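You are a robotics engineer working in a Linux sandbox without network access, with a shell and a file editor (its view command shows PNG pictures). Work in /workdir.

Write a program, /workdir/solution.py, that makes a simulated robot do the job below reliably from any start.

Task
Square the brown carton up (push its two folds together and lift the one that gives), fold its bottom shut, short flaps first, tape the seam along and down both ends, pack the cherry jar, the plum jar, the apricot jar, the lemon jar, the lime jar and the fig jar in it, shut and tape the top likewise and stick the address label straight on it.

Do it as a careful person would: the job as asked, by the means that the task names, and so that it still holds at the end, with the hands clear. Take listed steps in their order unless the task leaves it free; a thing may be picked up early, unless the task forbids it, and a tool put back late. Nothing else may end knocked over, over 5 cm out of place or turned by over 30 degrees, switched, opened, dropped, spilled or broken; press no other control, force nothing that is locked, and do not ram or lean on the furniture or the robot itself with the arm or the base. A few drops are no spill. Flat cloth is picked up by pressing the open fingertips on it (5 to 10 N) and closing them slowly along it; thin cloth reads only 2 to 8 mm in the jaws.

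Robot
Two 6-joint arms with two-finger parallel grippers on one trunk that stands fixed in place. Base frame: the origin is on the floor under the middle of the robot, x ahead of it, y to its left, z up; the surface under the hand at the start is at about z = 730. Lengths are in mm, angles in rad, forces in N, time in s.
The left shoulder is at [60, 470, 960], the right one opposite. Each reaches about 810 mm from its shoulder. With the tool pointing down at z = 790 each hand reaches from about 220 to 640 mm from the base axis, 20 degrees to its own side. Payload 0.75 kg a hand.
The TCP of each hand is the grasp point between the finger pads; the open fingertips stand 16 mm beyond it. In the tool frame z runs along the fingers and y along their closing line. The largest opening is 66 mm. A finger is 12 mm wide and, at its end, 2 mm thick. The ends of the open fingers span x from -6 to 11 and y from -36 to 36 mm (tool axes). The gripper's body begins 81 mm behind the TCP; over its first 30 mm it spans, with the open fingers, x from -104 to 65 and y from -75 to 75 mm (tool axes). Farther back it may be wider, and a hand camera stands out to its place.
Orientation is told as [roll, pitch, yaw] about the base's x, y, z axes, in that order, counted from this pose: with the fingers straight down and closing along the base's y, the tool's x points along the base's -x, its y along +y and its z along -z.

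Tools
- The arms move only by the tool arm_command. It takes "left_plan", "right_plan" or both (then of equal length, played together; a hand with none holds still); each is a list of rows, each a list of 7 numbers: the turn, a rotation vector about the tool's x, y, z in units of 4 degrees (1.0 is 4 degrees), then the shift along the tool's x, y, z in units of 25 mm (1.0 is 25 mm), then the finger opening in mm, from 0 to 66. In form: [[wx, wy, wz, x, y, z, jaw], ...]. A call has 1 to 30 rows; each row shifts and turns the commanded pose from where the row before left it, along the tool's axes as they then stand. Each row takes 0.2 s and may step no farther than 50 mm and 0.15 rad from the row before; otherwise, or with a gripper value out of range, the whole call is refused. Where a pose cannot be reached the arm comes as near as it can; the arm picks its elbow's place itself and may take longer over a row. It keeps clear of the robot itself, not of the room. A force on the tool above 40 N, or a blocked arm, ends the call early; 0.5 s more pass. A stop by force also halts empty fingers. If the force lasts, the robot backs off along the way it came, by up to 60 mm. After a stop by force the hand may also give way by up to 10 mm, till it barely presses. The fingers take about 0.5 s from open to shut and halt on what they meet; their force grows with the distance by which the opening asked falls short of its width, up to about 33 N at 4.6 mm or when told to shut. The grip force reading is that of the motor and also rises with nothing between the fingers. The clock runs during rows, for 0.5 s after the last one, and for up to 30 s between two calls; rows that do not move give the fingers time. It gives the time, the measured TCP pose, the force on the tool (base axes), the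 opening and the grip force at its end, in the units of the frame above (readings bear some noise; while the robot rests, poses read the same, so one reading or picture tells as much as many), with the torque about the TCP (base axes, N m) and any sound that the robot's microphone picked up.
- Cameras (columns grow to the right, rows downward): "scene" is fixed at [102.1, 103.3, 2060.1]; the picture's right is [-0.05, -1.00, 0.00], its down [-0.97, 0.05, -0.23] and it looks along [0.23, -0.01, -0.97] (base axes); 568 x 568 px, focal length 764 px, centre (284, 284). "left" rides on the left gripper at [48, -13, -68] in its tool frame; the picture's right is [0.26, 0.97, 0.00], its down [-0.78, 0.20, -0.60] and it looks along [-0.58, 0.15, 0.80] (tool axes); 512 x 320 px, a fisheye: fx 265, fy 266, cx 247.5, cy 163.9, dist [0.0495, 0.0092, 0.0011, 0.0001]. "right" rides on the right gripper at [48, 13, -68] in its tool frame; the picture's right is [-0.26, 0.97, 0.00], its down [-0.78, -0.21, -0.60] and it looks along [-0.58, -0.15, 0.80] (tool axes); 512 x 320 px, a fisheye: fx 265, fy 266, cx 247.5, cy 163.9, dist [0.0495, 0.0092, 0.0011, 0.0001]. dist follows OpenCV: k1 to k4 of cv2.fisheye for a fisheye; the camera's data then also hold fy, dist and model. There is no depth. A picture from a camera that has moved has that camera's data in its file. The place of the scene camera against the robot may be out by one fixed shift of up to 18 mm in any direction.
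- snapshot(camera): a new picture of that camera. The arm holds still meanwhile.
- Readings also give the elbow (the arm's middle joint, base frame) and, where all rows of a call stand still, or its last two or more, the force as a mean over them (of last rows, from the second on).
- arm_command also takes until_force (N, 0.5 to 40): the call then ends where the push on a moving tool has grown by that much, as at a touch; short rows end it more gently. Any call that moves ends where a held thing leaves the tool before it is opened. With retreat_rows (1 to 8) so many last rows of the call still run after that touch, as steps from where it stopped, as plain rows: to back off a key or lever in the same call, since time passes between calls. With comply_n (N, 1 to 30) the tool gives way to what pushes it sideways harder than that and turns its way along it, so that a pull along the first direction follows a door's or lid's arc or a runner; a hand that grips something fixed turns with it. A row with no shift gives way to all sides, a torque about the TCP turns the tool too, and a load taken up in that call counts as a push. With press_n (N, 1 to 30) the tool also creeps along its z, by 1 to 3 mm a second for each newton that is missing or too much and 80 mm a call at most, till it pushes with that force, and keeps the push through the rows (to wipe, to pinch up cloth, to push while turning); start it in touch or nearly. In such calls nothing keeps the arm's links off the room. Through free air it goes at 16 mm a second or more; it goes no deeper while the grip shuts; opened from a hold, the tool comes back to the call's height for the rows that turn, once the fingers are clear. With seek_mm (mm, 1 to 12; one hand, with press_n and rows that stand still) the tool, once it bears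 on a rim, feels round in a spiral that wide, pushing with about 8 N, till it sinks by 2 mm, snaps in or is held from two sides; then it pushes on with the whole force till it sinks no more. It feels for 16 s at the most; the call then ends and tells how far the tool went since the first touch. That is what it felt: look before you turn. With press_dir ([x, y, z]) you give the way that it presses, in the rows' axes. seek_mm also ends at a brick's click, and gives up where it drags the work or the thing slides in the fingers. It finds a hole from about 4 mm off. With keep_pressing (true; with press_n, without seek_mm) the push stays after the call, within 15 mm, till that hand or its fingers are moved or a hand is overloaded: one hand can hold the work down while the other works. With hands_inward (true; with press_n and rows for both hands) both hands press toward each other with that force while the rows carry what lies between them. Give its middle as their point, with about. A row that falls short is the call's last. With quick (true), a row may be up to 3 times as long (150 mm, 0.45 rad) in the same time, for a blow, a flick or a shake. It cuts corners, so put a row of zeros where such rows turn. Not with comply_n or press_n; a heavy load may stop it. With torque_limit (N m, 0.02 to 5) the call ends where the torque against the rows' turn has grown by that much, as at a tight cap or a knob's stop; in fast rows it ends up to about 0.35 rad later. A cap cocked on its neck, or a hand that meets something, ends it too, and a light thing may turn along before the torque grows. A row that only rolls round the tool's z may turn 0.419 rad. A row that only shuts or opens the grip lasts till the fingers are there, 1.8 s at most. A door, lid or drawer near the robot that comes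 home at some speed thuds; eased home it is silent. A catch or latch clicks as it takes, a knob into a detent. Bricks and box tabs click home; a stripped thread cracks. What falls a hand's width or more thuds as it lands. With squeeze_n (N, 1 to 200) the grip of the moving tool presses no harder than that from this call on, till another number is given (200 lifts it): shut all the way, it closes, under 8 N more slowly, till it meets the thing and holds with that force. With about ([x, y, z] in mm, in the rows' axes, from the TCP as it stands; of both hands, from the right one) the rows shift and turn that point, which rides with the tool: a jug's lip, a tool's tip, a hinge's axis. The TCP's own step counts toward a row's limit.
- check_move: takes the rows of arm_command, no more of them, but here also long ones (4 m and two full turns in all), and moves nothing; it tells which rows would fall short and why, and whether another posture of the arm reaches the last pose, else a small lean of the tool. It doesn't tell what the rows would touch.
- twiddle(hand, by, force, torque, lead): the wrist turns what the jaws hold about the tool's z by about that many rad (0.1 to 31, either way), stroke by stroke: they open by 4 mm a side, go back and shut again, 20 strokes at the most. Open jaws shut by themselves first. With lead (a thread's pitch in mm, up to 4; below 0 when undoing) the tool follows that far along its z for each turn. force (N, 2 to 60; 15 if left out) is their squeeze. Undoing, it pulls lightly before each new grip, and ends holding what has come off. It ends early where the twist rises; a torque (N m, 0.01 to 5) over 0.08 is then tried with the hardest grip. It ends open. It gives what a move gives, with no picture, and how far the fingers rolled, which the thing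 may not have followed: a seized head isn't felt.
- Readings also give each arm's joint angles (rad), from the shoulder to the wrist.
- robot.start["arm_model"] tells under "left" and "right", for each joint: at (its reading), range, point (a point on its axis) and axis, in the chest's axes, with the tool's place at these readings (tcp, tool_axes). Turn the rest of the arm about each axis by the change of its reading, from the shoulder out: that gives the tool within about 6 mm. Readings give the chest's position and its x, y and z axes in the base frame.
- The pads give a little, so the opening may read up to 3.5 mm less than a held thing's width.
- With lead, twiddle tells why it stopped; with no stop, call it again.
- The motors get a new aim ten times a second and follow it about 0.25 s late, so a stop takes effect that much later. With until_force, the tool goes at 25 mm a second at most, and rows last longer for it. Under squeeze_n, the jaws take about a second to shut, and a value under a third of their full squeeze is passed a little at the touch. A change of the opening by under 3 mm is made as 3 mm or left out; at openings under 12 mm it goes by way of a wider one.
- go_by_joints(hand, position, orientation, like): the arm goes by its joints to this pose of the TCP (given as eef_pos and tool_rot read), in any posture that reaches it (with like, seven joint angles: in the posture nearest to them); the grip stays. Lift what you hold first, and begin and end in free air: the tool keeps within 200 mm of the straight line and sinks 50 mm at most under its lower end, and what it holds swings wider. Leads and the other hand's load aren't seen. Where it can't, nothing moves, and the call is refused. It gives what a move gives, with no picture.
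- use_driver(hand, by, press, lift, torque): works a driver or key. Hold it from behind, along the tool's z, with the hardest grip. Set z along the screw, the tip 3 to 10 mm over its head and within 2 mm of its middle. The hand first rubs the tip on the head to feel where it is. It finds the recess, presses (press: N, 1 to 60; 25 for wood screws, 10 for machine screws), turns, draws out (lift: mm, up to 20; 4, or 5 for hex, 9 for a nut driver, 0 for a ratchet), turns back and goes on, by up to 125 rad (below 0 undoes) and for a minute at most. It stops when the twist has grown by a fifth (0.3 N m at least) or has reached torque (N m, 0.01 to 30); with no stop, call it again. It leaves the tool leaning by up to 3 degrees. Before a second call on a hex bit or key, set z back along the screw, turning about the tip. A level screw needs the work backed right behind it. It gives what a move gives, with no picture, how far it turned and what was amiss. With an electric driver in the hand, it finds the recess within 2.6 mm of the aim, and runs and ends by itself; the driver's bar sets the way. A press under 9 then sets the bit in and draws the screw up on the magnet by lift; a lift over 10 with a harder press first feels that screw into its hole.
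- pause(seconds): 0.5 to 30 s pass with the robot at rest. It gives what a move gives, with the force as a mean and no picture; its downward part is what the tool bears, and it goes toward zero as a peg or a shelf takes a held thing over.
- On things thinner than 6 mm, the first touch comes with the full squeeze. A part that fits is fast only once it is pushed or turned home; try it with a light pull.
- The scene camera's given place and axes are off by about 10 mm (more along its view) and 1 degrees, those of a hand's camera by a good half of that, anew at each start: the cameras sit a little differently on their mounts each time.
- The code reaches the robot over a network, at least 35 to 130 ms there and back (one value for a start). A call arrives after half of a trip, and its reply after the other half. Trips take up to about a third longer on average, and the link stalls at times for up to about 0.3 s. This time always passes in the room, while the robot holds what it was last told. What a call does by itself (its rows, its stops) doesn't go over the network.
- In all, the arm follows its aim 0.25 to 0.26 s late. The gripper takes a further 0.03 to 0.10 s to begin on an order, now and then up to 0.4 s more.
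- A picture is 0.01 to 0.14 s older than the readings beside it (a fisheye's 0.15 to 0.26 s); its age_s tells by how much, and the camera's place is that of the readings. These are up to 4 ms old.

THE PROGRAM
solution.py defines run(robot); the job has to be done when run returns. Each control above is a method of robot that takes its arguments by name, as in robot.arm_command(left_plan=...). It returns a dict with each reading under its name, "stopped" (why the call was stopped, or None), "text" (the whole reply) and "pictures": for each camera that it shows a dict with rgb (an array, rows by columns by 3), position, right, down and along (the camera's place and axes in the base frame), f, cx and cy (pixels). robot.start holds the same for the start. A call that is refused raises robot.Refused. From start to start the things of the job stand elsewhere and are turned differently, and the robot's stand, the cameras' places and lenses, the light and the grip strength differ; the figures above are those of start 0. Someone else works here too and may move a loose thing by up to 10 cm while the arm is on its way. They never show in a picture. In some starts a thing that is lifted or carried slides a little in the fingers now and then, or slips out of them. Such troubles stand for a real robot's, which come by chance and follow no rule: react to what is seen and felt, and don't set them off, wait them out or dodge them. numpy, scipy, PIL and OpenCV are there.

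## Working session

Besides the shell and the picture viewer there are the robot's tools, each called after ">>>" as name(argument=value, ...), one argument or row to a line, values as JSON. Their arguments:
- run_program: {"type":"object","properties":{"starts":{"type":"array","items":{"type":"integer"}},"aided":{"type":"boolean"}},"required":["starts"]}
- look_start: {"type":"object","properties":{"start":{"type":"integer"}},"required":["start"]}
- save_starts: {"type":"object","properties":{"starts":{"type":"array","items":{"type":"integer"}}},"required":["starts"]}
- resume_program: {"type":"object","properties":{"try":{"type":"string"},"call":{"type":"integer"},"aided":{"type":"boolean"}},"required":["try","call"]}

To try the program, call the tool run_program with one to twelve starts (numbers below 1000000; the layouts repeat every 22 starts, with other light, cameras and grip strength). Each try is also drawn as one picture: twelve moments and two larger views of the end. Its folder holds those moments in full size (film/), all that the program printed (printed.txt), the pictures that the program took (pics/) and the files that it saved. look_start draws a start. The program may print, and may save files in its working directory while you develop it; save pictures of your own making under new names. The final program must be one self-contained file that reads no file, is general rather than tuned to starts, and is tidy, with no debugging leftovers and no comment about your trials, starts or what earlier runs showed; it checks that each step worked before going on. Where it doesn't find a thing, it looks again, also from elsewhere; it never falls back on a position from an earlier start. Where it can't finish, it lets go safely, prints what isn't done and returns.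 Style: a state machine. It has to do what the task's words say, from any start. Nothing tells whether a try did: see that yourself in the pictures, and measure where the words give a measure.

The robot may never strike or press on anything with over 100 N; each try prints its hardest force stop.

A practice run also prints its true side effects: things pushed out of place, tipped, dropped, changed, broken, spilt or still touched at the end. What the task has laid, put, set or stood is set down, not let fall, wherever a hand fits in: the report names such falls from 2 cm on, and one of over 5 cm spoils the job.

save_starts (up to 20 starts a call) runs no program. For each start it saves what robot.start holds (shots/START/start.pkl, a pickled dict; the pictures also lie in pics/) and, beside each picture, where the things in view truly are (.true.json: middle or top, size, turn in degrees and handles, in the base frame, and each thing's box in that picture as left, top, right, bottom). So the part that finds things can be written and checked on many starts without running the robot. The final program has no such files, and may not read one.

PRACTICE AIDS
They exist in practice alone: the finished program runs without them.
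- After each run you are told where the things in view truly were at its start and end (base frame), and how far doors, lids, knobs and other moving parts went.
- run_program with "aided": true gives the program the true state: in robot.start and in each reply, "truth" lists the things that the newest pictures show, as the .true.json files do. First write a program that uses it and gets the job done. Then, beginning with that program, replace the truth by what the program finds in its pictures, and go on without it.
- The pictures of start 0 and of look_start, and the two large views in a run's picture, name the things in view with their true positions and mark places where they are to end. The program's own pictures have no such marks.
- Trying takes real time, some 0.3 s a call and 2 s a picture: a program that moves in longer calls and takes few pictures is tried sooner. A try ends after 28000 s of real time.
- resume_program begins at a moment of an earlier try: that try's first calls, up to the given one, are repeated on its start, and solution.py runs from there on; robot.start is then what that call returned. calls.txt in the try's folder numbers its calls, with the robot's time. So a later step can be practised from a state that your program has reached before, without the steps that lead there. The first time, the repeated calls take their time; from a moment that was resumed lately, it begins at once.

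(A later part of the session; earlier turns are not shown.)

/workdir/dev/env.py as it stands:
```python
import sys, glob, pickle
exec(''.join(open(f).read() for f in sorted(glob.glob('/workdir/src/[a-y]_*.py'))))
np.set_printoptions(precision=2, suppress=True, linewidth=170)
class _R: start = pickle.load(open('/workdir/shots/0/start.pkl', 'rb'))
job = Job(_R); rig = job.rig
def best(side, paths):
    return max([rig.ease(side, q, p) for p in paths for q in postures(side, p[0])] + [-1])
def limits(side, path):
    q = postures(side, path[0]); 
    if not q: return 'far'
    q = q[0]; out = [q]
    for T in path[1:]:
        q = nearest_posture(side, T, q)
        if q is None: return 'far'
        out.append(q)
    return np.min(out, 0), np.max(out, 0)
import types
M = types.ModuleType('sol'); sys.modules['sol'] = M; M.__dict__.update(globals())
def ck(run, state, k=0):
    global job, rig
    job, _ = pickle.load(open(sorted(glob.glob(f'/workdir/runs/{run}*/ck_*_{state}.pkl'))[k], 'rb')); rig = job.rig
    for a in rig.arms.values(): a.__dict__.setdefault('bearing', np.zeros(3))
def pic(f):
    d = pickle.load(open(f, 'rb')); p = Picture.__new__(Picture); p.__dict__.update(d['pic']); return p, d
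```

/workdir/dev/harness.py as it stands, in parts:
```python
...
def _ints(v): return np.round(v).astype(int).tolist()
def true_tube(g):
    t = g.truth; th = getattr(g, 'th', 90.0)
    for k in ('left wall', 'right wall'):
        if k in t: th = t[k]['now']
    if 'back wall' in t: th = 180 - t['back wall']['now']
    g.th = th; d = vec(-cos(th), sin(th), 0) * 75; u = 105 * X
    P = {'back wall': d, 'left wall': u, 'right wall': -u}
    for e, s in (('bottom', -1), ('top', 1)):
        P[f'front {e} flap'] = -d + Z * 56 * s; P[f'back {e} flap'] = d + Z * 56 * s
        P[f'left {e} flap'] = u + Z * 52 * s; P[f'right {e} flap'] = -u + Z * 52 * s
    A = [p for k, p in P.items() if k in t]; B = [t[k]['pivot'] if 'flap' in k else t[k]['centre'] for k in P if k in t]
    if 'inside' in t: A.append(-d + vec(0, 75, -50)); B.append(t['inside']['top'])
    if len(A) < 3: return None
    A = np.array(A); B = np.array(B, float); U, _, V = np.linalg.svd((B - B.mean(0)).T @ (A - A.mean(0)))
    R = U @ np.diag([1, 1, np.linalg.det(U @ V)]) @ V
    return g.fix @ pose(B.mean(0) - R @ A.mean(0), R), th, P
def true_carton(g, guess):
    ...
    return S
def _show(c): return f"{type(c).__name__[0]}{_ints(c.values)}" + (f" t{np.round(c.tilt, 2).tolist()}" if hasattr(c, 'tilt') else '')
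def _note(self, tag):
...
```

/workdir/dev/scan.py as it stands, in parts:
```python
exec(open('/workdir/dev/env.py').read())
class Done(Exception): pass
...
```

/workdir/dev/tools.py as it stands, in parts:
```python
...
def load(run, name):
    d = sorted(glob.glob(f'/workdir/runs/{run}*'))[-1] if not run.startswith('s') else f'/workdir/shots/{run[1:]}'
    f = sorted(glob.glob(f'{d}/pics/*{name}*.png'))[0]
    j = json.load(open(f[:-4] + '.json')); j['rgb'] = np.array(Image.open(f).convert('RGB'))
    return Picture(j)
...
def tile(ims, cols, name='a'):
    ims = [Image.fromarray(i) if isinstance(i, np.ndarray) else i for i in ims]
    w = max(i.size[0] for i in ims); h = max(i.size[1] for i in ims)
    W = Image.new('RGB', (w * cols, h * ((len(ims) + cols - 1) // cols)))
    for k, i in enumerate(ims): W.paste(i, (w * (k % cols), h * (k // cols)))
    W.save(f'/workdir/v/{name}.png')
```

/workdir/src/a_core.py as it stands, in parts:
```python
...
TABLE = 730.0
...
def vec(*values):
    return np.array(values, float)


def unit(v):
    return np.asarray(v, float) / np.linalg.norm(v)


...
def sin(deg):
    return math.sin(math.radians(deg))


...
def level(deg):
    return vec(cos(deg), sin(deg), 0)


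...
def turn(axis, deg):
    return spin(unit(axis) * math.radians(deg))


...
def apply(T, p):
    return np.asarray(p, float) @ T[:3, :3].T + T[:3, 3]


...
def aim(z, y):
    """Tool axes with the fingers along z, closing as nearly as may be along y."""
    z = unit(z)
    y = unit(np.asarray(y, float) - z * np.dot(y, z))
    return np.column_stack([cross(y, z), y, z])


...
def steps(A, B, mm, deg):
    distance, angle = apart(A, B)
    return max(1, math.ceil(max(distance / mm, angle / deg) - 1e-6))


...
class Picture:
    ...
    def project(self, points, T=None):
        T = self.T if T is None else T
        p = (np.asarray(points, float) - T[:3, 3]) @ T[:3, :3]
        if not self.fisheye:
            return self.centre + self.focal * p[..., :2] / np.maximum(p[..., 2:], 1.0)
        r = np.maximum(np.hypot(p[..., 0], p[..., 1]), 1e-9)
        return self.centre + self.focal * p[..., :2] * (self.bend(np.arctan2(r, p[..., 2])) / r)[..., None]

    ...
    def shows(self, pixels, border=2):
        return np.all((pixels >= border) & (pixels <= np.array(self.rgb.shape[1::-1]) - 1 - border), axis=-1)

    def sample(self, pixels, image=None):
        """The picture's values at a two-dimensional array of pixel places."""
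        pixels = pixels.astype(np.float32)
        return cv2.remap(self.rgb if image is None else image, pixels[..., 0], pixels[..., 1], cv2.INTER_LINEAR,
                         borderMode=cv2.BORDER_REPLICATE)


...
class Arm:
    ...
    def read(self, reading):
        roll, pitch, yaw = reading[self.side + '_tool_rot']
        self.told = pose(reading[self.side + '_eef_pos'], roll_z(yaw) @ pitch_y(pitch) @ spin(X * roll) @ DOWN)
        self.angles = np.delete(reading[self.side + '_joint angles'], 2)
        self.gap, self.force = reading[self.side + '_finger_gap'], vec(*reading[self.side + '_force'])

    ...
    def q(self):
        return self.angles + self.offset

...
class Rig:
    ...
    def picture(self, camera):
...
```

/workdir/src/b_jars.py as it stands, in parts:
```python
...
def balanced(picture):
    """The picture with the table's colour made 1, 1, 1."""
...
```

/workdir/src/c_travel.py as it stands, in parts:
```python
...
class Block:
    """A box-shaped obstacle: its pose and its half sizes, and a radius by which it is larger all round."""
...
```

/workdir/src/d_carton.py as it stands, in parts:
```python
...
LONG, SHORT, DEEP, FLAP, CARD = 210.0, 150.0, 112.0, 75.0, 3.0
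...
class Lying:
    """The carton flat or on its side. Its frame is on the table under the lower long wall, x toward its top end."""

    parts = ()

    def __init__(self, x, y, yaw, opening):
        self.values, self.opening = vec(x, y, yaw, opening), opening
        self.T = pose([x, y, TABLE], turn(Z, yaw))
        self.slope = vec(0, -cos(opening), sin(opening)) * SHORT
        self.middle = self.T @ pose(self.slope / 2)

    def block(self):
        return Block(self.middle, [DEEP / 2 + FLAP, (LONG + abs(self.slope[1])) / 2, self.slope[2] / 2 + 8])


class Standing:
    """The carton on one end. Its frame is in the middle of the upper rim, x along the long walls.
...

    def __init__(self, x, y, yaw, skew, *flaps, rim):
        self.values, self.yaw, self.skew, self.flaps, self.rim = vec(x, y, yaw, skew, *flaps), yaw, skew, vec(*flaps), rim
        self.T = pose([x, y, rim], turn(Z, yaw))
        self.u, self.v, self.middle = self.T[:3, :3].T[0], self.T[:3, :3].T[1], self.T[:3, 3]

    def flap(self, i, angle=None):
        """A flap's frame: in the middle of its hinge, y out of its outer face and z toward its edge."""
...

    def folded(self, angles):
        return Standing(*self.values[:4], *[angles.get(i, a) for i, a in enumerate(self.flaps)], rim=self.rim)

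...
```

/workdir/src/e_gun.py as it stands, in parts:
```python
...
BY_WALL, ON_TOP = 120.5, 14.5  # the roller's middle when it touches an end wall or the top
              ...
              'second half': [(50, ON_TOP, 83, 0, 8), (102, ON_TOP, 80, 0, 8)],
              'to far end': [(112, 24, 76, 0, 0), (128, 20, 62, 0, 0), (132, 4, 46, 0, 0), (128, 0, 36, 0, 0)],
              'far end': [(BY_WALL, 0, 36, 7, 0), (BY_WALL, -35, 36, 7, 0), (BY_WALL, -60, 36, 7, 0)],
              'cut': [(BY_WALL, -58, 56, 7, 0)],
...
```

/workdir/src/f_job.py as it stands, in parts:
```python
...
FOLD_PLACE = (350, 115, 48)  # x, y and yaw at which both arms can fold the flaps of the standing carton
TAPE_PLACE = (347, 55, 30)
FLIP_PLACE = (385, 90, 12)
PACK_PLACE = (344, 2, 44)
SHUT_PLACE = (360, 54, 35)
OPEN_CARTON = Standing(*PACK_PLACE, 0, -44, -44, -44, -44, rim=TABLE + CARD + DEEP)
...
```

View /workdir/v/a.png

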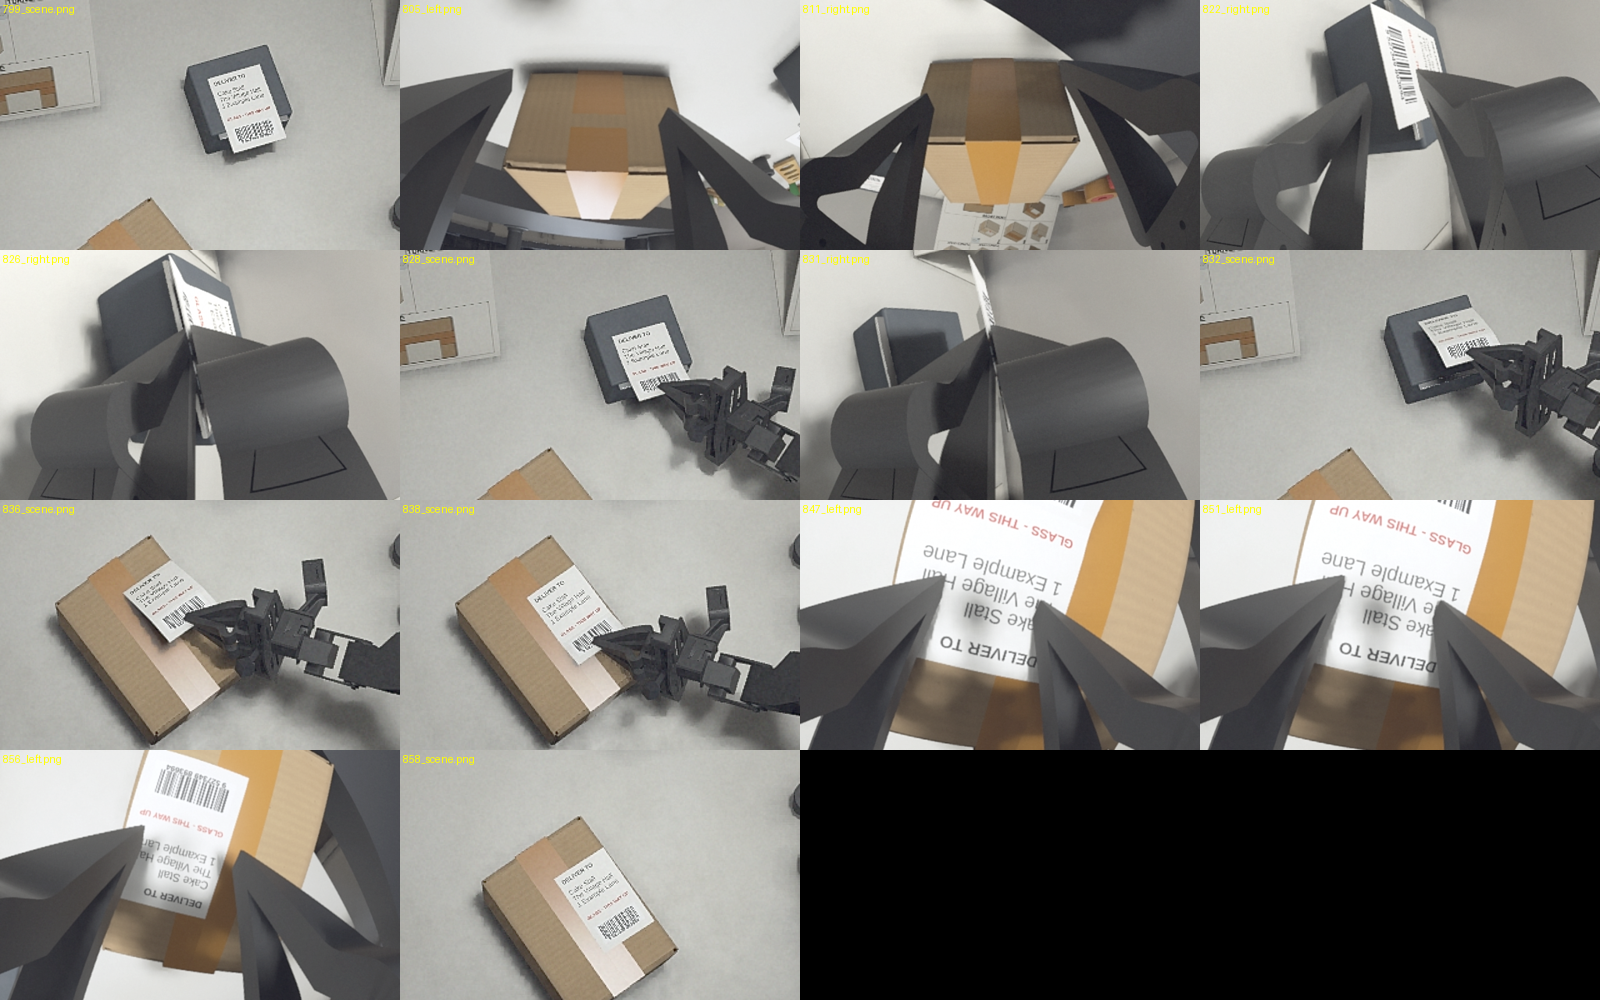

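```bash
cd /workdir; python3 - <<'E'
s=open('src/e_gun.py').read()
s=s.replace("(132, 4, 46, 0, 0), (128, 0, 36, 0, 0)","(132, 4, 46, 0, 0), (128, -10, 36, 0, 0)").replace("(BY_WALL, 0, 36, 7, 0)","(BY_WALL, -12, 36, 7, 0)")
open('src/e_gun.py','w').write(s)
E
cat > /tmp/t1.py <<'E'
exec(open('/workdir/dev/env.py').read())
import collections
L=collections.defaultdict(list)
for f in sorted(glob.glob('/workdir/runs/*/p_*_scene.pkl')):
    d=pickle.load(open(f,'rb')); L[d['state']].append(f[14:].replace('_start','s').replace('/p_',':')[:-10])
for k,v in L.items(): print(k,len(v),v[:2],v[-3:])
E
python3 /tmp/t1.py; cat src/b_jars.py
```

```text
survey 2 ['042s0:003', '042s0:026'] ['042s0:003', '042s0:026']
make_room 1 ['042s0:041'] ['042s0:041']
slide 8 ['042s0:048', '042s0:057'] ['042s0:086', '042s0:092', '042s0:101']
square 6 ['043s0:048', '045s0:056'] ['050s0:120', '051s0:050', '052s0:065']
stand 2 ['052s0:077', '053s0:077'] ['052s0:077', '053s0:077']
crease 6 ['052s0:088', '052s0:089'] ['053s0:099', '054s0:088', '054s0:099']
fold_short 10 ['053s0:100', '054s0:108'] ['083s0:600', '084s0:601', '086s0:590']
fold_long 5 ['054s0:128', '055s0:131'] ['080s0:621', '081s0:615', '082s0:619']
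fold_last 6 ['054s0:138', '055s0:142'] ['057s0:142', '080s0:636', '082s0:632']
fetch_gun 7 ['056s0:145', '057s0:155'] ['087s0:637', '088s0:641', '089s0:641']
hold_shut 3 ['056s0:165', '058s0:179'] ['056s0:165', '058s0:179', '059s0:187']
tape 22 ['056s0:168', '058s0:181'] ['088s0:710', '089s0:669', '089s0:713']
press_long 3 ['057s0:152', '080s0:643'] ['057s0:152', '080s0:643', '082s0:639']
return_gun 3 ['059s0:215', '070s0:300'] ['059s0:215', '070s0:300', '089s0:721']
probe 1 ['069s0:188'] ['069s0:188']
twice 4 ['070s0:188', '070s0:233'] ['070s0:233', '070s0:248', '070s0:293']
flip 15 ['071s0:318', '072s0:315'] ['078s0:333', '079s0:333', '079s0:334']
draw_near 8 ['075s0:343', '077s0:342'] ['079s0:353', '079s0:372', '079s0:383']
spread 6 ['075s0:356', '075s0:367'] ['078s0:384', '079s0:394', '079s0:407']
pack 13 ['076s0:368', '076s0:369'] ['079s0:538', '079s0:558', '079s0:579']
raise_long 8 ['079s0:589', '080s0:589'] ['086s0:599', '088s0:601', '089s0:601']
fold_over 6 ['083s0:626', '084s0:634'] ['087s0:634', '088s0:638', '089s0:636']
aim_gun 1 ['087s0:655'] ['087s0:655']
fetch_label 2 ['089s0:750', '089s0:754'] ['089s0:750', '089s0:754']
lay_label 3 ['089s0:758', '089s0:760'] ['089s0:758', '089s0:760', '089s0:780']


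# ---------------------------------------------------------------- finding the jars

JARS = ('cherry', 'plum', 'apricot', 'lemon', 'lime', 'fig')
LID_COLOURS = {'cherry': (0.72, 0.13, 0.16), 'plum': (0.40, 0.20, 0.55), 'apricot': (0.95, 0.48, 0.14),
               'lemon': (0.92, 0.78, 0.16), 'lime': (0.30, 0.58, 0.20), 'fig': (0.40, 0.25, 0.19)}
JAR_RADIUS, LID_RADIUS, JAR_HEIGHT = 24.0, 23.0, 46.0
LID_LEVEL = TABLE + JAR_HEIGHT


def balanced(picture):
    """The picture with the table's colour made 1, 1, 1."""
    if not hasattr(picture, 'white'):
        rgb = picture.rgb[::4, ::4].reshape(-1, 3).astype(float) + 1
        pale = rgb[rgb.min(1) > 0.72 * rgb.max(1)]
        pale = pale if len(pale) > 100 else rgb
        picture.white = np.median(pale[pale.sum(1) >= np.percentile(pale.sum(1), 70)], axis=0)
    return (picture.rgb / picture.white).astype(np.float32)


def plan_view(picture, low, high, z, step):
    """The picture as it lies on a level: its colours, where it shows anything, and the points."""
    xs, ys = np.meshgrid(np.arange(low[0], high[0], step), np.arange(low[1], high[1], step), indexing='ij')
    points = np.stack([xs, ys, np.full(xs.shape, z)], -1)
    pixels = picture.project(points)
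    sight = points - picture.T[:3, 3]
    steep = -sight[..., 2] > 0.42 * np.linalg.norm(sight, axis=-1)
    return picture.sample(pixels, balanced(picture)), picture.shows(pixels) & steep, points


def lid_candidates(picture, low, high, z):
    """Places where an even, coloured disc of a lid's size stands out from all that is round it."""
    step = 2.0
    colours, shown, points = plan_view(picture, low, high, z, step)
    image = np.log(cv2.GaussianBlur(colours, (0, 0), 0.8) + 0.08)
    disc = cv2.circle(np.zeros((19, 19), np.float32), (9, 9), 9, 1.0, -1)
    disc /= disc.sum()
    mean = cv2.filter2D(image, -1, disc)
    spread = np.sqrt(np.maximum(cv2.filter2D(image * image, -1, disc) - mean * mean, 0).sum(-1))
    contrast = [np.linalg.norm(np.roll(image, np.round(14 * level(a)[:2]).astype(int), (0, 1)) - mean, axis=-1)
                for a in range(0, 360, 20)]
    score = np.percentile(contrast, 15, axis=0) / (spread + 0.04) * shown * (np.ptp(mean, axis=-1) > 0.06)
    peaks = (score == cv2.dilate(score, np.ones((15, 15), np.uint8))) & (score > 1.0)
    return points[peaks][np.argsort(-score[peaks])[:14]]


def trace_lid(picture, centre):
    """Fit the lid's rim near a guess. Gives its middle and its colour, or None."""
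    image = balanced(picture)
    angles = np.radians(np.arange(0, 360, 9))
    ways = np.stack([np.cos(angles), np.sin(angles), 0 * angles], -1)
    terms = np.stack([np.cos(angles), np.sin(angles), 1 + 0 * angles, np.cos(2 * angles), np.sin(2 * angles)], -1)
    radii = np.arange(12, 34, 0.5)
    for _ in range(3):
        pixels = picture.project(centre + ways[:, None] * radii[:, None])
        profile = picture.sample(pixels, image)
        colour = np.median(profile[:, :6].reshape(-1, 3), axis=0)
        change = np.linalg.norm(profile - colour, axis=-1) / np.linalg.norm(colour)
        slope = cv2.GaussianBlur(np.gradient(change, axis=1), (7, 1), 1.0)
        onset = radii[np.argmax(slope / (0.12 + change) * np.exp(-0.5 * ((radii - LID_RADIUS) / 7) ** 2), axis=1), None]
        slope = np.where(np.abs(radii - onset - 1) <= 3, slope, 0)
        peak = np.maximum(slope - 0.6 * slope.max(1, keepdims=True), 1e-9)
        rim = peak @ radii / peak.sum(1)
        seen = picture.shows(pixels[:, 24]) & (slope.max(1) > 0.006)
        weight = seen.astype(float)
        for _ in range(6):
            normal = terms.T * weight @ terms + np.diag([0.01, 0.01, 0.01, 3, 3])
            fit = np.linalg.solve(normal, terms.T * weight @ rim)
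            miss = rim - terms @ fit
            weight = seen / (1 + (miss / 0.8) ** 2)
        centre = centre + vec(fit[0], fit[1], 0)
    if np.mean(seen & (np.abs(miss) < 1.3)) > 0.72 and 19.5 < fit[2] < 26.5 and np.hypot(*fit[:2]) < 2:
        return centre, colour
    return None


def lid_misfit(colour, name):
    """How badly a colour fits that of a jar's lid, in any light and under any glare; under 1 it fits."""
    parts = np.column_stack([LID_COLOURS[name], np.ones(3)])
    light, glare = np.clip(np.linalg.lstsq(parts, colour, rcond=None)[0], (0.15, -0.05), (1.5, 0.75))
    miss = np.linalg.norm(parts @ (light, glare) - colour) / (np.ptp(colour) + 0.1) + 0.06 * abs(math.log(light))
    return miss / 0.27 if np.ptp(colour) > 0.04 else 9.0


def lid_name(colour):
    return min(JARS, key=lambda name: lid_misfit(colour, name))


def find_lids(picture, low=(170, -380), high=(760, 480), z=LID_LEVEL):
    """The lids that a picture shows, as (middle, colour)."""
    found = []
    for guess in lid_candidates(picture, low, high, z):
        lid = trace_lid(picture, guess)
        if lid and lid_misfit(lid[1], lid_name(lid[1])) < 1 and all(np.linalg.norm(lid[0] - other) > 20 for other, _ in found):
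            found.append(lid)
    return found


def bare_spots(picture):
    """Places on the table, at the level of a lid, where the picture shows room for a jar."""
    colours, shown, points = plan_view(picture, (190, -350), (700, 430), TABLE, 5.0)
    bare = shown & (colours.min(2) > 0.5) & (np.ptp(colours, axis=2) < 0.14)
    room = cv2.distanceTransform(np.pad(bare, 1).astype(np.uint8), cv2.DIST_L2, 5)[1:-1, 1:-1] * 5
    return points[::3, ::3][room[::3, ::3] > 44] + JAR_HEIGHT * Z


# ---------------------------------------------------------------- calibration

JOINT_DOUBT = np.radians([1.5, 0.5, 0.7, 4.0, 0.7, 5.0])
MOUNT_DOUBT = vec(5, 5, 12, 0.008, 0.008, 0.008)
SCENE_DOUBT = vec(14, 14, 24, 0.016, 0.016, 0.016)
FINGER_CORNERS = {'left': np.array([[8, -35, 16], [8, 32.5, 16]]), 'right': np.array([[8, -32.5, 16], [8, 35, 16]])}


def finger_corners(pictures):
    """The pixels of the open fingers' far corners. The fingers are what stays dark in all of a hand's pictures."""
    light = np.max([balanced(picture).max(2) for picture in pictures], axis=0)
    light = cv2.resize(cv2.GaussianBlur(light, (0, 0), 0.7), None, fx=4, fy=4, interpolation=cv2.INTER_LINEAR)
    dark = cv2.morphologyEx((light < 0.6 * np.median(light[:600, 700:1300])).astype(np.uint8), cv2.MORPH_OPEN, np.ones((3, 3)))
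    _, parts = cv2.connectedComponents(dark)
    corners = []
    for root, outward in ((parts[720:, 40:360], vec(0.6, -0.8)), (parts[720:, 1680:2000], vec(-0.6, -0.8))):
        if not root.any():
            raise Trouble('the fingers do not show in the hand camera')
        pixels = (np.argwhere(parts == np.bincount(root[root > 0]).argmax())[:, ::-1] + 0.5) / 4 - 0.5
        reach = pixels @ outward
        corners.append(pixels[reach > reach.max() - 1.5].mean(0))
    return np.array(corners)


def adjust(rig, sightings, corners, jars, noise):
    """Fit the joints' offsets, the cameras' mounts and the jars' places to (picture, jar, pixel) sightings."""
    names = list(jars)
    pictures = list(dict.fromkeys(picture for picture, _, _ in sightings))
    doubt = np.concatenate([JOINT_DOUBT, MOUNT_DOUBT] * 2 + [SCENE_DOUBT, np.full(2 * len(names), 60.0)])

    def misses(x):
        v = x * doubt
        for arm, part in zip(rig.arms.values(), v[:24].reshape(2, 12)):
            arm.offset, arm.mount = part[:6], pose(part[6:9], spin(part[9:]))
        rig.scene_shift = pose(v[24:27], spin(v[27:30]))
        for picture in pictures:
            rig.place(picture)
        places = {name: jars[name] + (*shift, 0) for name, shift in zip(names, v[30:].reshape(-1, 2))}
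        miss = [picture.project(places[name]) - pixel for picture, name, pixel in sightings]
        for picture, pixels in corners:
            side = picture.camera
            miss += list((picture.project(FINGER_CORNERS[side], MOUNT[side] @ rig[side].mount) - pixels) / 5)
        return np.array(miss), places

    def residuals(x, scale):
        miss = misses(x)[0] / scale
        size = np.linalg.norm(miss, axis=1, keepdims=True) + 1e-9
        return np.concatenate([(miss * np.sqrt(4 * np.log1p(size ** 2 / 4)) / size).ravel(), x])

    x = np.zeros(len(doubt))
    for scale in (8 * noise, 3 * noise, noise):
        x = least_squares(residuals, x, args=(scale,), max_nfev=15, ftol=1e-4).x
    miss, places = misses(x)
    return places, np.linalg.norm(miss, axis=1)


def calibrate(rig, pictures):
    """Learn the errors of both arms and of all cameras from the lids in many pictures. Gives the jars' places."""
    seen = [(picture, lid_name(colour), middle) for picture in pictures for middle, colour in find_lids(picture)]
    jars = {name: np.median([middle for _, other, middle in seen if other == name], axis=0)
            for name in JARS if sum(other == name for _, other, _ in seen) >= 2}
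    if len(jars) < 4:
        raise Trouble('too few jars in view to calibrate the arms')
    by_hand = [[picture for picture in pictures if picture.camera == side] for side in SIDE]
    corners = [(views[0], finger_corners(views)) for views in by_hand]
    jars, _ = adjust(rig, [(p, name, p.project(middle)) for p, name, middle in seen if name in jars], corners, jars, 1.0)
    for picture in pictures:
        rig.place(picture)
    lids = [(picture, name, trace_lid(picture, jars[name])) for picture in pictures for name in jars]
    sightings = [(picture, name, picture.project(lid[0])) for picture, name, lid in lids if lid]
    jars, miss = adjust(rig, sightings, corners, jars, 0.6)
    for side in SIDE:
        if sum(m < 1.5 and picture.camera == side for m, (picture, _, _) in zip(miss, sightings)) < 10:
            raise Trouble(f'too few sightings to calibrate the {side} arm')
    rig.miss = miss
    return jars
```

```bash
cd /workdir; cat > /tmp/t1.py <<'E'
exec(open('/workdir/dev/env.py').read())
from PIL import Image, ImageDraw
L=['042s0:026','052s0:065','053s0:077','054s0:088','054s0:099','054s0:108','055s0:131','057s0:142','057s0:152','059s0:187','070s0:300','079s0:334','079s0:394','079s0:407','079s0:579','086s0:590','089s0:601','089s0:669']
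W=Image.new('RGB',(6*280,3*280))
for k,n in enumerate(L):
    f=f'/workdir/runs/{n[:3]}_start0/p_{n[6:]}_scene.pkl'; p,d=pic(f)
    c=p.project(vec(370,90 if k>1 else 180,850 if k>1 else 750)).astype(int); r=95 if k>1 else 125
    im=Image.fromarray(p.rgb).point(lambda v:255*(v/255)**0.7).crop((c[0]-r,c[1]-r,c[0]+r,c[1]+r)).resize((280,280),Image.BICUBIC)
    ImageDraw.Draw(im).text((3,3),n+' '+str(d['state']),fill=(255,0,0)); W.paste(im,(280*(k%6),280*(k//6)))
W.save('/workdir/v/a.png')
W=Image.new('RGB',(6*280,4*250))
for s in range(22):
    p=Picture('scene',pickle.load(open(f'/workdir/shots/{s}/start.pkl','rb'))['pictures']['scene'])
    im=Image.fromarray(p.rgb).resize((280,int(280*p.rgb.shape[0]/p.rgb.shape[1])),Image.BICUBIC); ImageDraw.Draw(im).text((3,3),str(s),fill=(255,0,0)); W.paste(im,(280*(s%6),250*(s//6)))
W.save('/workdir/v/b.png')
E
python3 /tmp/t1.py
```

```text
(no output)
```

View /workdir/v/a.png

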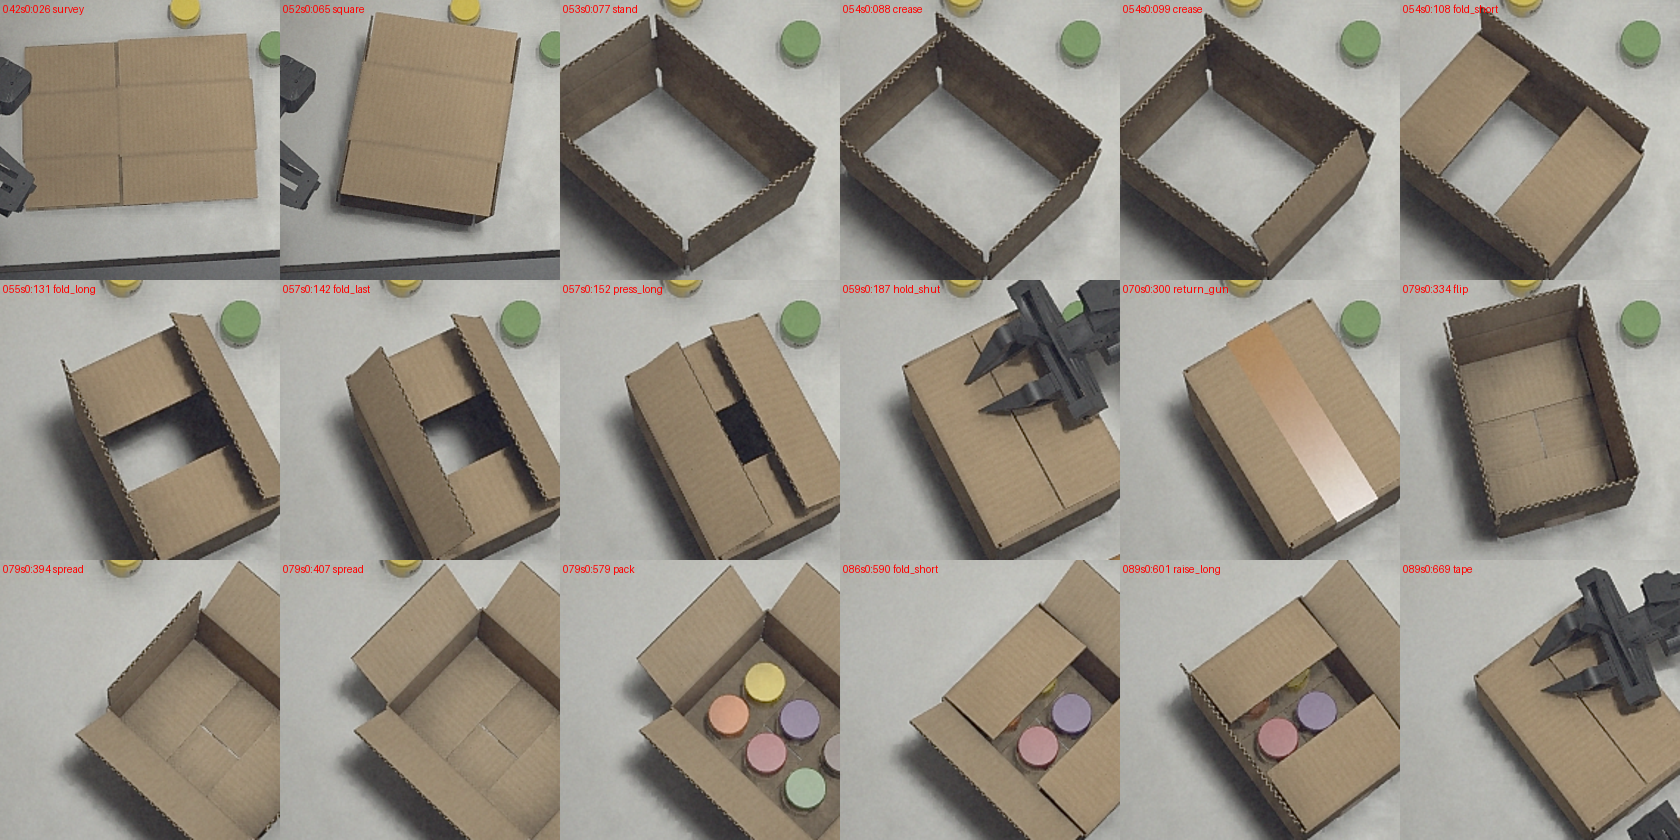

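View /workdir/v/b.png

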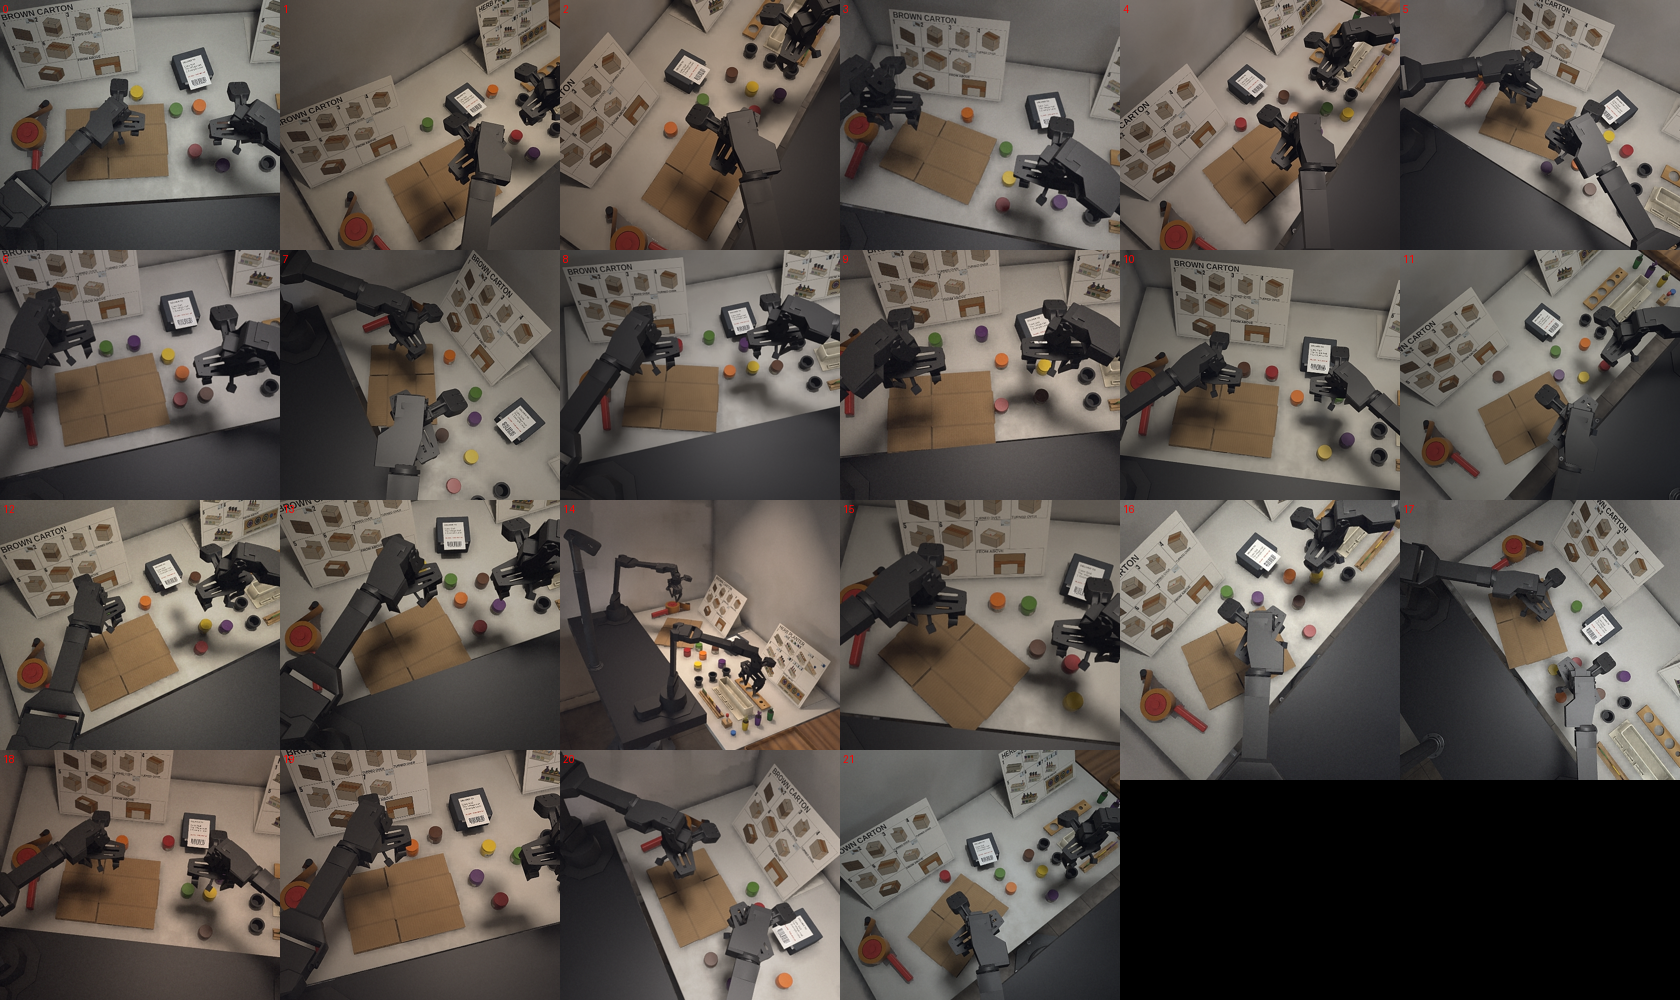

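```bash
cd /workdir; cat > src/c_fit.py <<'E'


# ---------------------------------------------------------------- fitting shapes to pictures

CORNERS = np.array([(a, b, c) for a in (-1, 1) for b in (-1, 1) for c in (-1, 1)], float)


class View:
    """The part of a picture round a point, as a pinhole camera with so many mm to a pixel there would see it."""

    def __init__(self, picture, centre, reach, scale):
        self.origin, self.half = picture.T[:3, 3], round(reach / scale)
        self.R, self.focal = aim(centre - self.origin, picture.T[:3, 1]), np.linalg.norm(centre - self.origin) / scale
        rays = np.stack(np.meshgrid(*[np.arange(-self.half, self.half + 1.0)] * 2, [self.focal]), -1)[:, :, 0]
        pixels = picture.project(self.origin + rays @ self.R.T)
        self.shown = picture.shows(pixels)
        self.colours = cv2.GaussianBlur(picture.sample(pixels, balanced(picture)), (0, 0), 0.8)
        light = np.sqrt(self.colours.mean(2)) * self.shown
        self.slopes = [np.minimum(np.abs(np.diff(light, axis=axis)) / scale, 0.04) / 0.04 - 0.15 for axis in (0, 1)]
        self.scale = scale

    def draw(self, solids):
        """An image that holds the number, from 1 on, of the last of the convex solids that covers each pixel."""
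        image = np.zeros(self.shown.shape, np.uint8)
        for number, points in enumerate(solids, 1):
            p = (points - self.origin) @ self.R
            pixels = 16 * (self.half + self.focal * p[:, :2] / np.maximum(p[:, 2:], 5))
            cv2.fillConvexPoly(image, cv2.convexHull(np.round(pixels).astype(np.int32)), number, shift=4)
        return image

    def edge_support(self, image):
        """How much of the drawing's outlines, in mm, lies on edges in the picture."""
        return (self.slopes[0][image[1:] != image[:-1]].sum() + self.slopes[1][image[:, 1:] != image[:, :-1]].sum()) * self.scale

    def likeness(self, tint, low, high):
        """From -1 to 1, how surely each pixel has a tint between the limits. Dark ones may be something in front."""
        sure = np.clip(np.minimum(tint - low, high - tint) / 0.06, -1, 1)
        return (np.maximum(sure, -np.clip(self.colours.mean(2) * 2.5 - 0.4, 0.15, 1)) * self.shown).astype(np.float32)

    @property
    def warmth(self):
        red, _, blue = np.moveaxis(self.colours, -1, 0)
        return (red - blue) / (red + blue + 0.03)


def climb(score, values, strides, sizes):
    """Search for the values with the best score, along each of the strides in turn and in ever shorter steps."""
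    best = score(values)
    for size in sizes:
        for stride in strides:
            for step in (size * stride, -size * stride):
                start = best
                while (trial := max((score(values + k * step), k) for k in (1, 2)))[0] > best:
                    best, values = trial[0], values + trial[1] * step
                if best > start:
                    break
    return values
E
python3 - <<'E'
s=open('/workdir/src/d_carton.py').read()
s=s.replace('''    def block(self):
        return Block(self.middle, [DEEP / 2 + FLAP,''','''    def changed(self, values):
        return Lying(*values)

    def plates(self):
        """The corners of each wall with its two flaps."""
        along, slant = vec(DEEP / 2 + FLAP, 0, 0), turn(X, -self.opening)
        plates = [CORNERS * (along + (0, 105, 1.6)) + (lift + 1.6 * Z + 1.6 * unit(self.slope) * np.sign(lift[2])) for lift in (0 * Z, self.slope + 2 * Z)]
        plates += [(CORNERS * (along + (-4, 75, 1.6))) @ slant.T + self.slope / 2 + 3 * Z + side * (105 + 1.6 * sin(self.opening)) * Y for side in (1, -1)]
        return [apply(self.T, plate) for plate in plates]

    def block(self):
        return Block(self.middle, [DEEP / 2 + FLAP,''')
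s=s.replace("    parts = ()\n","    parts, strides = (), np.diag([4.0, 4, 1.5, 3])\n")
s=s.replace('''    def __init__(self, x, y, yaw, skew, *flaps, rim):''','''    strides = np.vstack([np.diag([4.0, 4, 2, 2, 5, 5, 5, 5]), [0, 0, 2, -2, 0, 0, 0, 0]])

    def __init__(self, x, y, yaw, skew, *flaps, rim):''')
s=s.replace('''    def folded(self, angles):''','''    def changed(self, values):
        return Standing(*values, rim=self.rim)

    def plates(self):
        """The corners of the floor, if there is one yet, of each wall and of each upper flap."""
        height, shear = (self.rim - TABLE) / 2, np.array([X, level(90 + self.skew), Z])
        walls = [CORNERS * half + middle for sign in (1, -1) for half, middle in
                 (((1.6, 76, height - 2), (106.5 * sign, 0, -height - 2)), ((106, 1.6, height), (0, 76.5 * sign, -height)))]
        floor = [CORNERS * (105, 75, 1) - (2 * height - 5) * Z] * (height < 70)
        flaps = [apply(self.flap(i), CORNERS * ((73, 105)[i % 2], 1.6, FLAP / 2) + FLAP / 2 * Z) for i in range(4)]
        return [apply(self.T, plate @ shear) for plate in floor + walls] + flaps

    def folded(self, angles):''')
s+='''

def fit_carton(picture, guess):
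    """The carton that best fits the brown shape and its edges near a guess, and the share of the two that agrees."""
    carton = guess
    for scale, sizes in ((3.0, (4, 2, 1)), (1.4, (1, 0.5, 0.5, 0.25, 0.12))):
        points = np.vstack(carton.plates())
        view = View(picture, points.mean(0), np.linalg.norm(points - points.mean(0), axis=1).max() + 30 * scale - 30, scale)
        brown = view.likeness(view.warmth, 0.15, 0.62)

        def drawing(shape):
            return view.draw(sorted(shape.plates(), key=lambda plate: -np.linalg.norm(plate.mean(0) - view.origin)))

        def score(values):
            image, doubt = drawing(guess.changed(values)), (values - guess.values) / np.abs(guess.strides).max(0)
            return brown[image > 0].sum() * scale ** 2 + 4 * view.edge_support(image) - 10 * np.abs(doubt).sum()

        carton = guess.changed(climb(score, carton.values, guess.strides, sizes))
    inside = drawing(carton) > 0
    rim = (cv2.dilate(inside.astype(np.uint8), np.ones((25, 25))) > 0) & ~inside
    return carton, 1 - (np.sum(inside & (brown < -0.5)) + np.sum(rim & (brown > 0.5))) / max(np.sum(inside & (brown > 0)), 1)
'''
open('/workdir/src/d_carton.py','w').write(s)
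E
cat > dev/t_fit.py <<'E'
exec(open('/workdir/dev/env.py').read())
import time
from PIL import Image, ImageDraw
h=open('/workdir/dev/harness.py').read(); exec(h[h.index('def true_tube'):h.index('def _show')])
def overlay(p,c,solids,centre,reach=210):
    v=View(p,centre,reach,reach/140); im=np.clip(v.colours,0,1.2)**0.7/1.14*255; d=v.draw(solids); e=np.zeros(d.shape,bool); e[1:]|=d[1:]!=d[:-1]; e[:,1:]|=d[:,1:]!=d[:,:-1]
    im[e]=0.5*im[e]+(0,60,127); return Image.fromarray(im.astype(np.uint8))
def sorted_plates(p,c): return sorted(c.plates(),key=lambda q:-np.linalg.norm(q.mean(0)-p.T[:3,3]))
def sheet(ims,cols=6,name='a'):
    w,hh=ims[0][0].size; W=Image.new('RGB',(cols*w,hh*((len(ims)+cols-1)//cols)))
    for k,(im,t) in enumerate(ims): ImageDraw.Draw(im).text((3,3),t,fill=(255,0,0)); W.paste(im,(w*(k%cols),hh*(k//cols)))
    W.save(f'/workdir/v/{name}.png')
def truth_of(d,guess):
    g=types.SimpleNamespace(truth=d['truth'],fix=d['fix'] if d['fix'] is not None else np.eye(4)); 
    if isinstance(guess,Lying): g.th=guess.opening
    c=true_carton(g,guess); return None if c is guess else c
E
cat > /tmp/t1.py <<'E'
exec(open('/workdir/dev/t_fit.py').read())
S=lambda pl,*f,rim=917: Standing(*pl,0,*f,rim=rim)
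L=[('042s0:026',Lying(400,240,3,2)),('052s0:065',Lying(384,156,-12,88)),('053s0:077',S(FOLD_PLACE,0,0,0,0)),('054s0:088',S(FOLD_PLACE,20,0,0,0)),('054s0:099',S(FOLD_PLACE,20,0,20,0)),('054s0:108',S(FOLD_PLACE,82,0,82,0)),('055s0:131',S(TAPE_PLACE,85,0,85,31)),('057s0:142',S(TAPE_PLACE,85,31,85,31)),('057s0:152',S(TAPE_PLACE,85,51,85,51)),('059s0:187',S(TAPE_PLACE,90,90,90,90)),('070s0:300',S(TAPE_PLACE,90,90,90,90)),('079s0:334',S(FLIP_PLACE,0,0,0,0,rim=845)),('079s0:394',S(PACK_PLACE,0,-44,0,-44,rim=845)),('079s0:407',OPEN_CARTON),('079s0:579',OPEN_CARTON),('086s0:590',S(PACK_PLACE,78,-44,78,-44,rim=845)),('089s0:601',S(SHUT_PLACE,78,-2,78,-44,rim=845)),('089s0:669',S(SHUT_PLACE,90,90,90,90,rim=845))]
ims=[]
for n,g in L:
    p,d=pic(f'/workdir/runs/{n[:3]}_start0/p_{n[6:]}_scene.pkl'); t0=time.process_time(); c,ok=fit_carton(p,g); t=truth_of(d,g)
    print(n,d['state'],f'{ok:.3f} {time.process_time()-t0:.1f}s',np.round(c.values).astype(int),None if t is None else np.round(c.values-t.values,1))
    ims.append((overlay(p,c,sorted_plates(p,c),np.vstack(c.plates()).mean(0)),n))
sheet(ims)
E
timeout 400 python3 /tmp/t1.py
```

```text
042s0:026 survey 0.985 0.1s [406 259   1  -2] [-1.2  4.2  0.8 -3.8]
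052s0:065 square 0.963 0.1s [383 162 -12  88] [ -7.5 -19.9   0.3   7.8]
053s0:077 stand 0.892 0.2s [358 124  46 -15  16  -4  -5  12] [ 0.6 -0.6  0.4  0.4 16.2 -3.8 -4.9 11.9]
054s0:088 crease 0.624 0.2s [352 113  48  -8  18  -4  -1   2] [-0.  -1.5  0.6 -0.1 -0.7 -2.2 -1.2  1.9]
054s0:099 crease 0.801 0.2s [353 116  50  -6  42  -6  17   4] [ 2.6 -4.5 -0.2  1.3 23.7 -4.2 -1.4  3.8]
054s0:108 fold_short 0.937 0.2s [354 119  49  -2 133  -5  93   1] [ 0.8 -3.2 -0.3  0.6 59.6 -3.6 19.8  2.6]
055s0:131 fold_long 0.959 0.2s [339  54  23   0 120  -3  72  30] [ -0.6  -1.2   0.4  -0.   35.4  -1.8 -12.9  -1.2]
057s0:142 fold_last 0.961 0.2s [337  53  23   1  83  30  88  42] [-1.3 -1.8  0.3  0.8 -2.3 -1.   2.9 11.2]
057s0:152 press_long 0.969 0.2s [339  53  24   0  84  51  84  48] [-1.8 -1.8  0.6  0.  -3.5  0.1 -2.8 -2.5]
059s0:187 hold_shut 0.957 0.2s [353  55  25   0  86  95 101 117] [-1.6 -0.4  0.7  0.2 -3.8  4.7 11.3 29.6]
070s0:300 return_gun 0.866 0.2s [355  51  28   1  90  76  68  91] [ -0.8  -1.4   0.4   0.7   0.  -14.  -21.9   1.2]
079s0:334 flip 0.959 0.2s [397  90  12   0  12  59  20  21] [13.8 -2.1  0.1  0.5 11.4 58.  20.  20.6]
079s0:394 spread 0.940 0.2s [350   2  45   5  22 -42  69 -41] [ 5.3  2.2  0.5  5.3 21.4 -0.8 69.4  1.5]
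079s0:407 spread 0.963 0.2s [346   2  44   0 -42 -39 -46 -42] [ 0.4  0.5  1.1 -0.5  2.   1.6  0.   1.4]
079s0:579 pack 0.875 0.2s [342  -6  43   1 -47 -38 -45 -43] [-2.2 -2.3  0.2  1.2 -3.5  1.6  1.3 -1.1]
086s0:590 fold_short 0.924 0.2s [352   3  42   0  74 -41  90 -40] [ 0.6 -2.3  0.1  0.5 -3.8 -0.8 10.6  2. ]
089s0:601 raise_long 0.919 0.2s [356  49  30   3 128  -4  79 -43] [-3.3  0.9 -2.8  3.  50.3  0.8  1.2  0.7]
089s0:669 tape 0.956 0.2s [359  39  33   1 138  96  72 107] [ -1.6  -1.1  -0.5   0.5  48.2   6.  -18.2  18.8]
```

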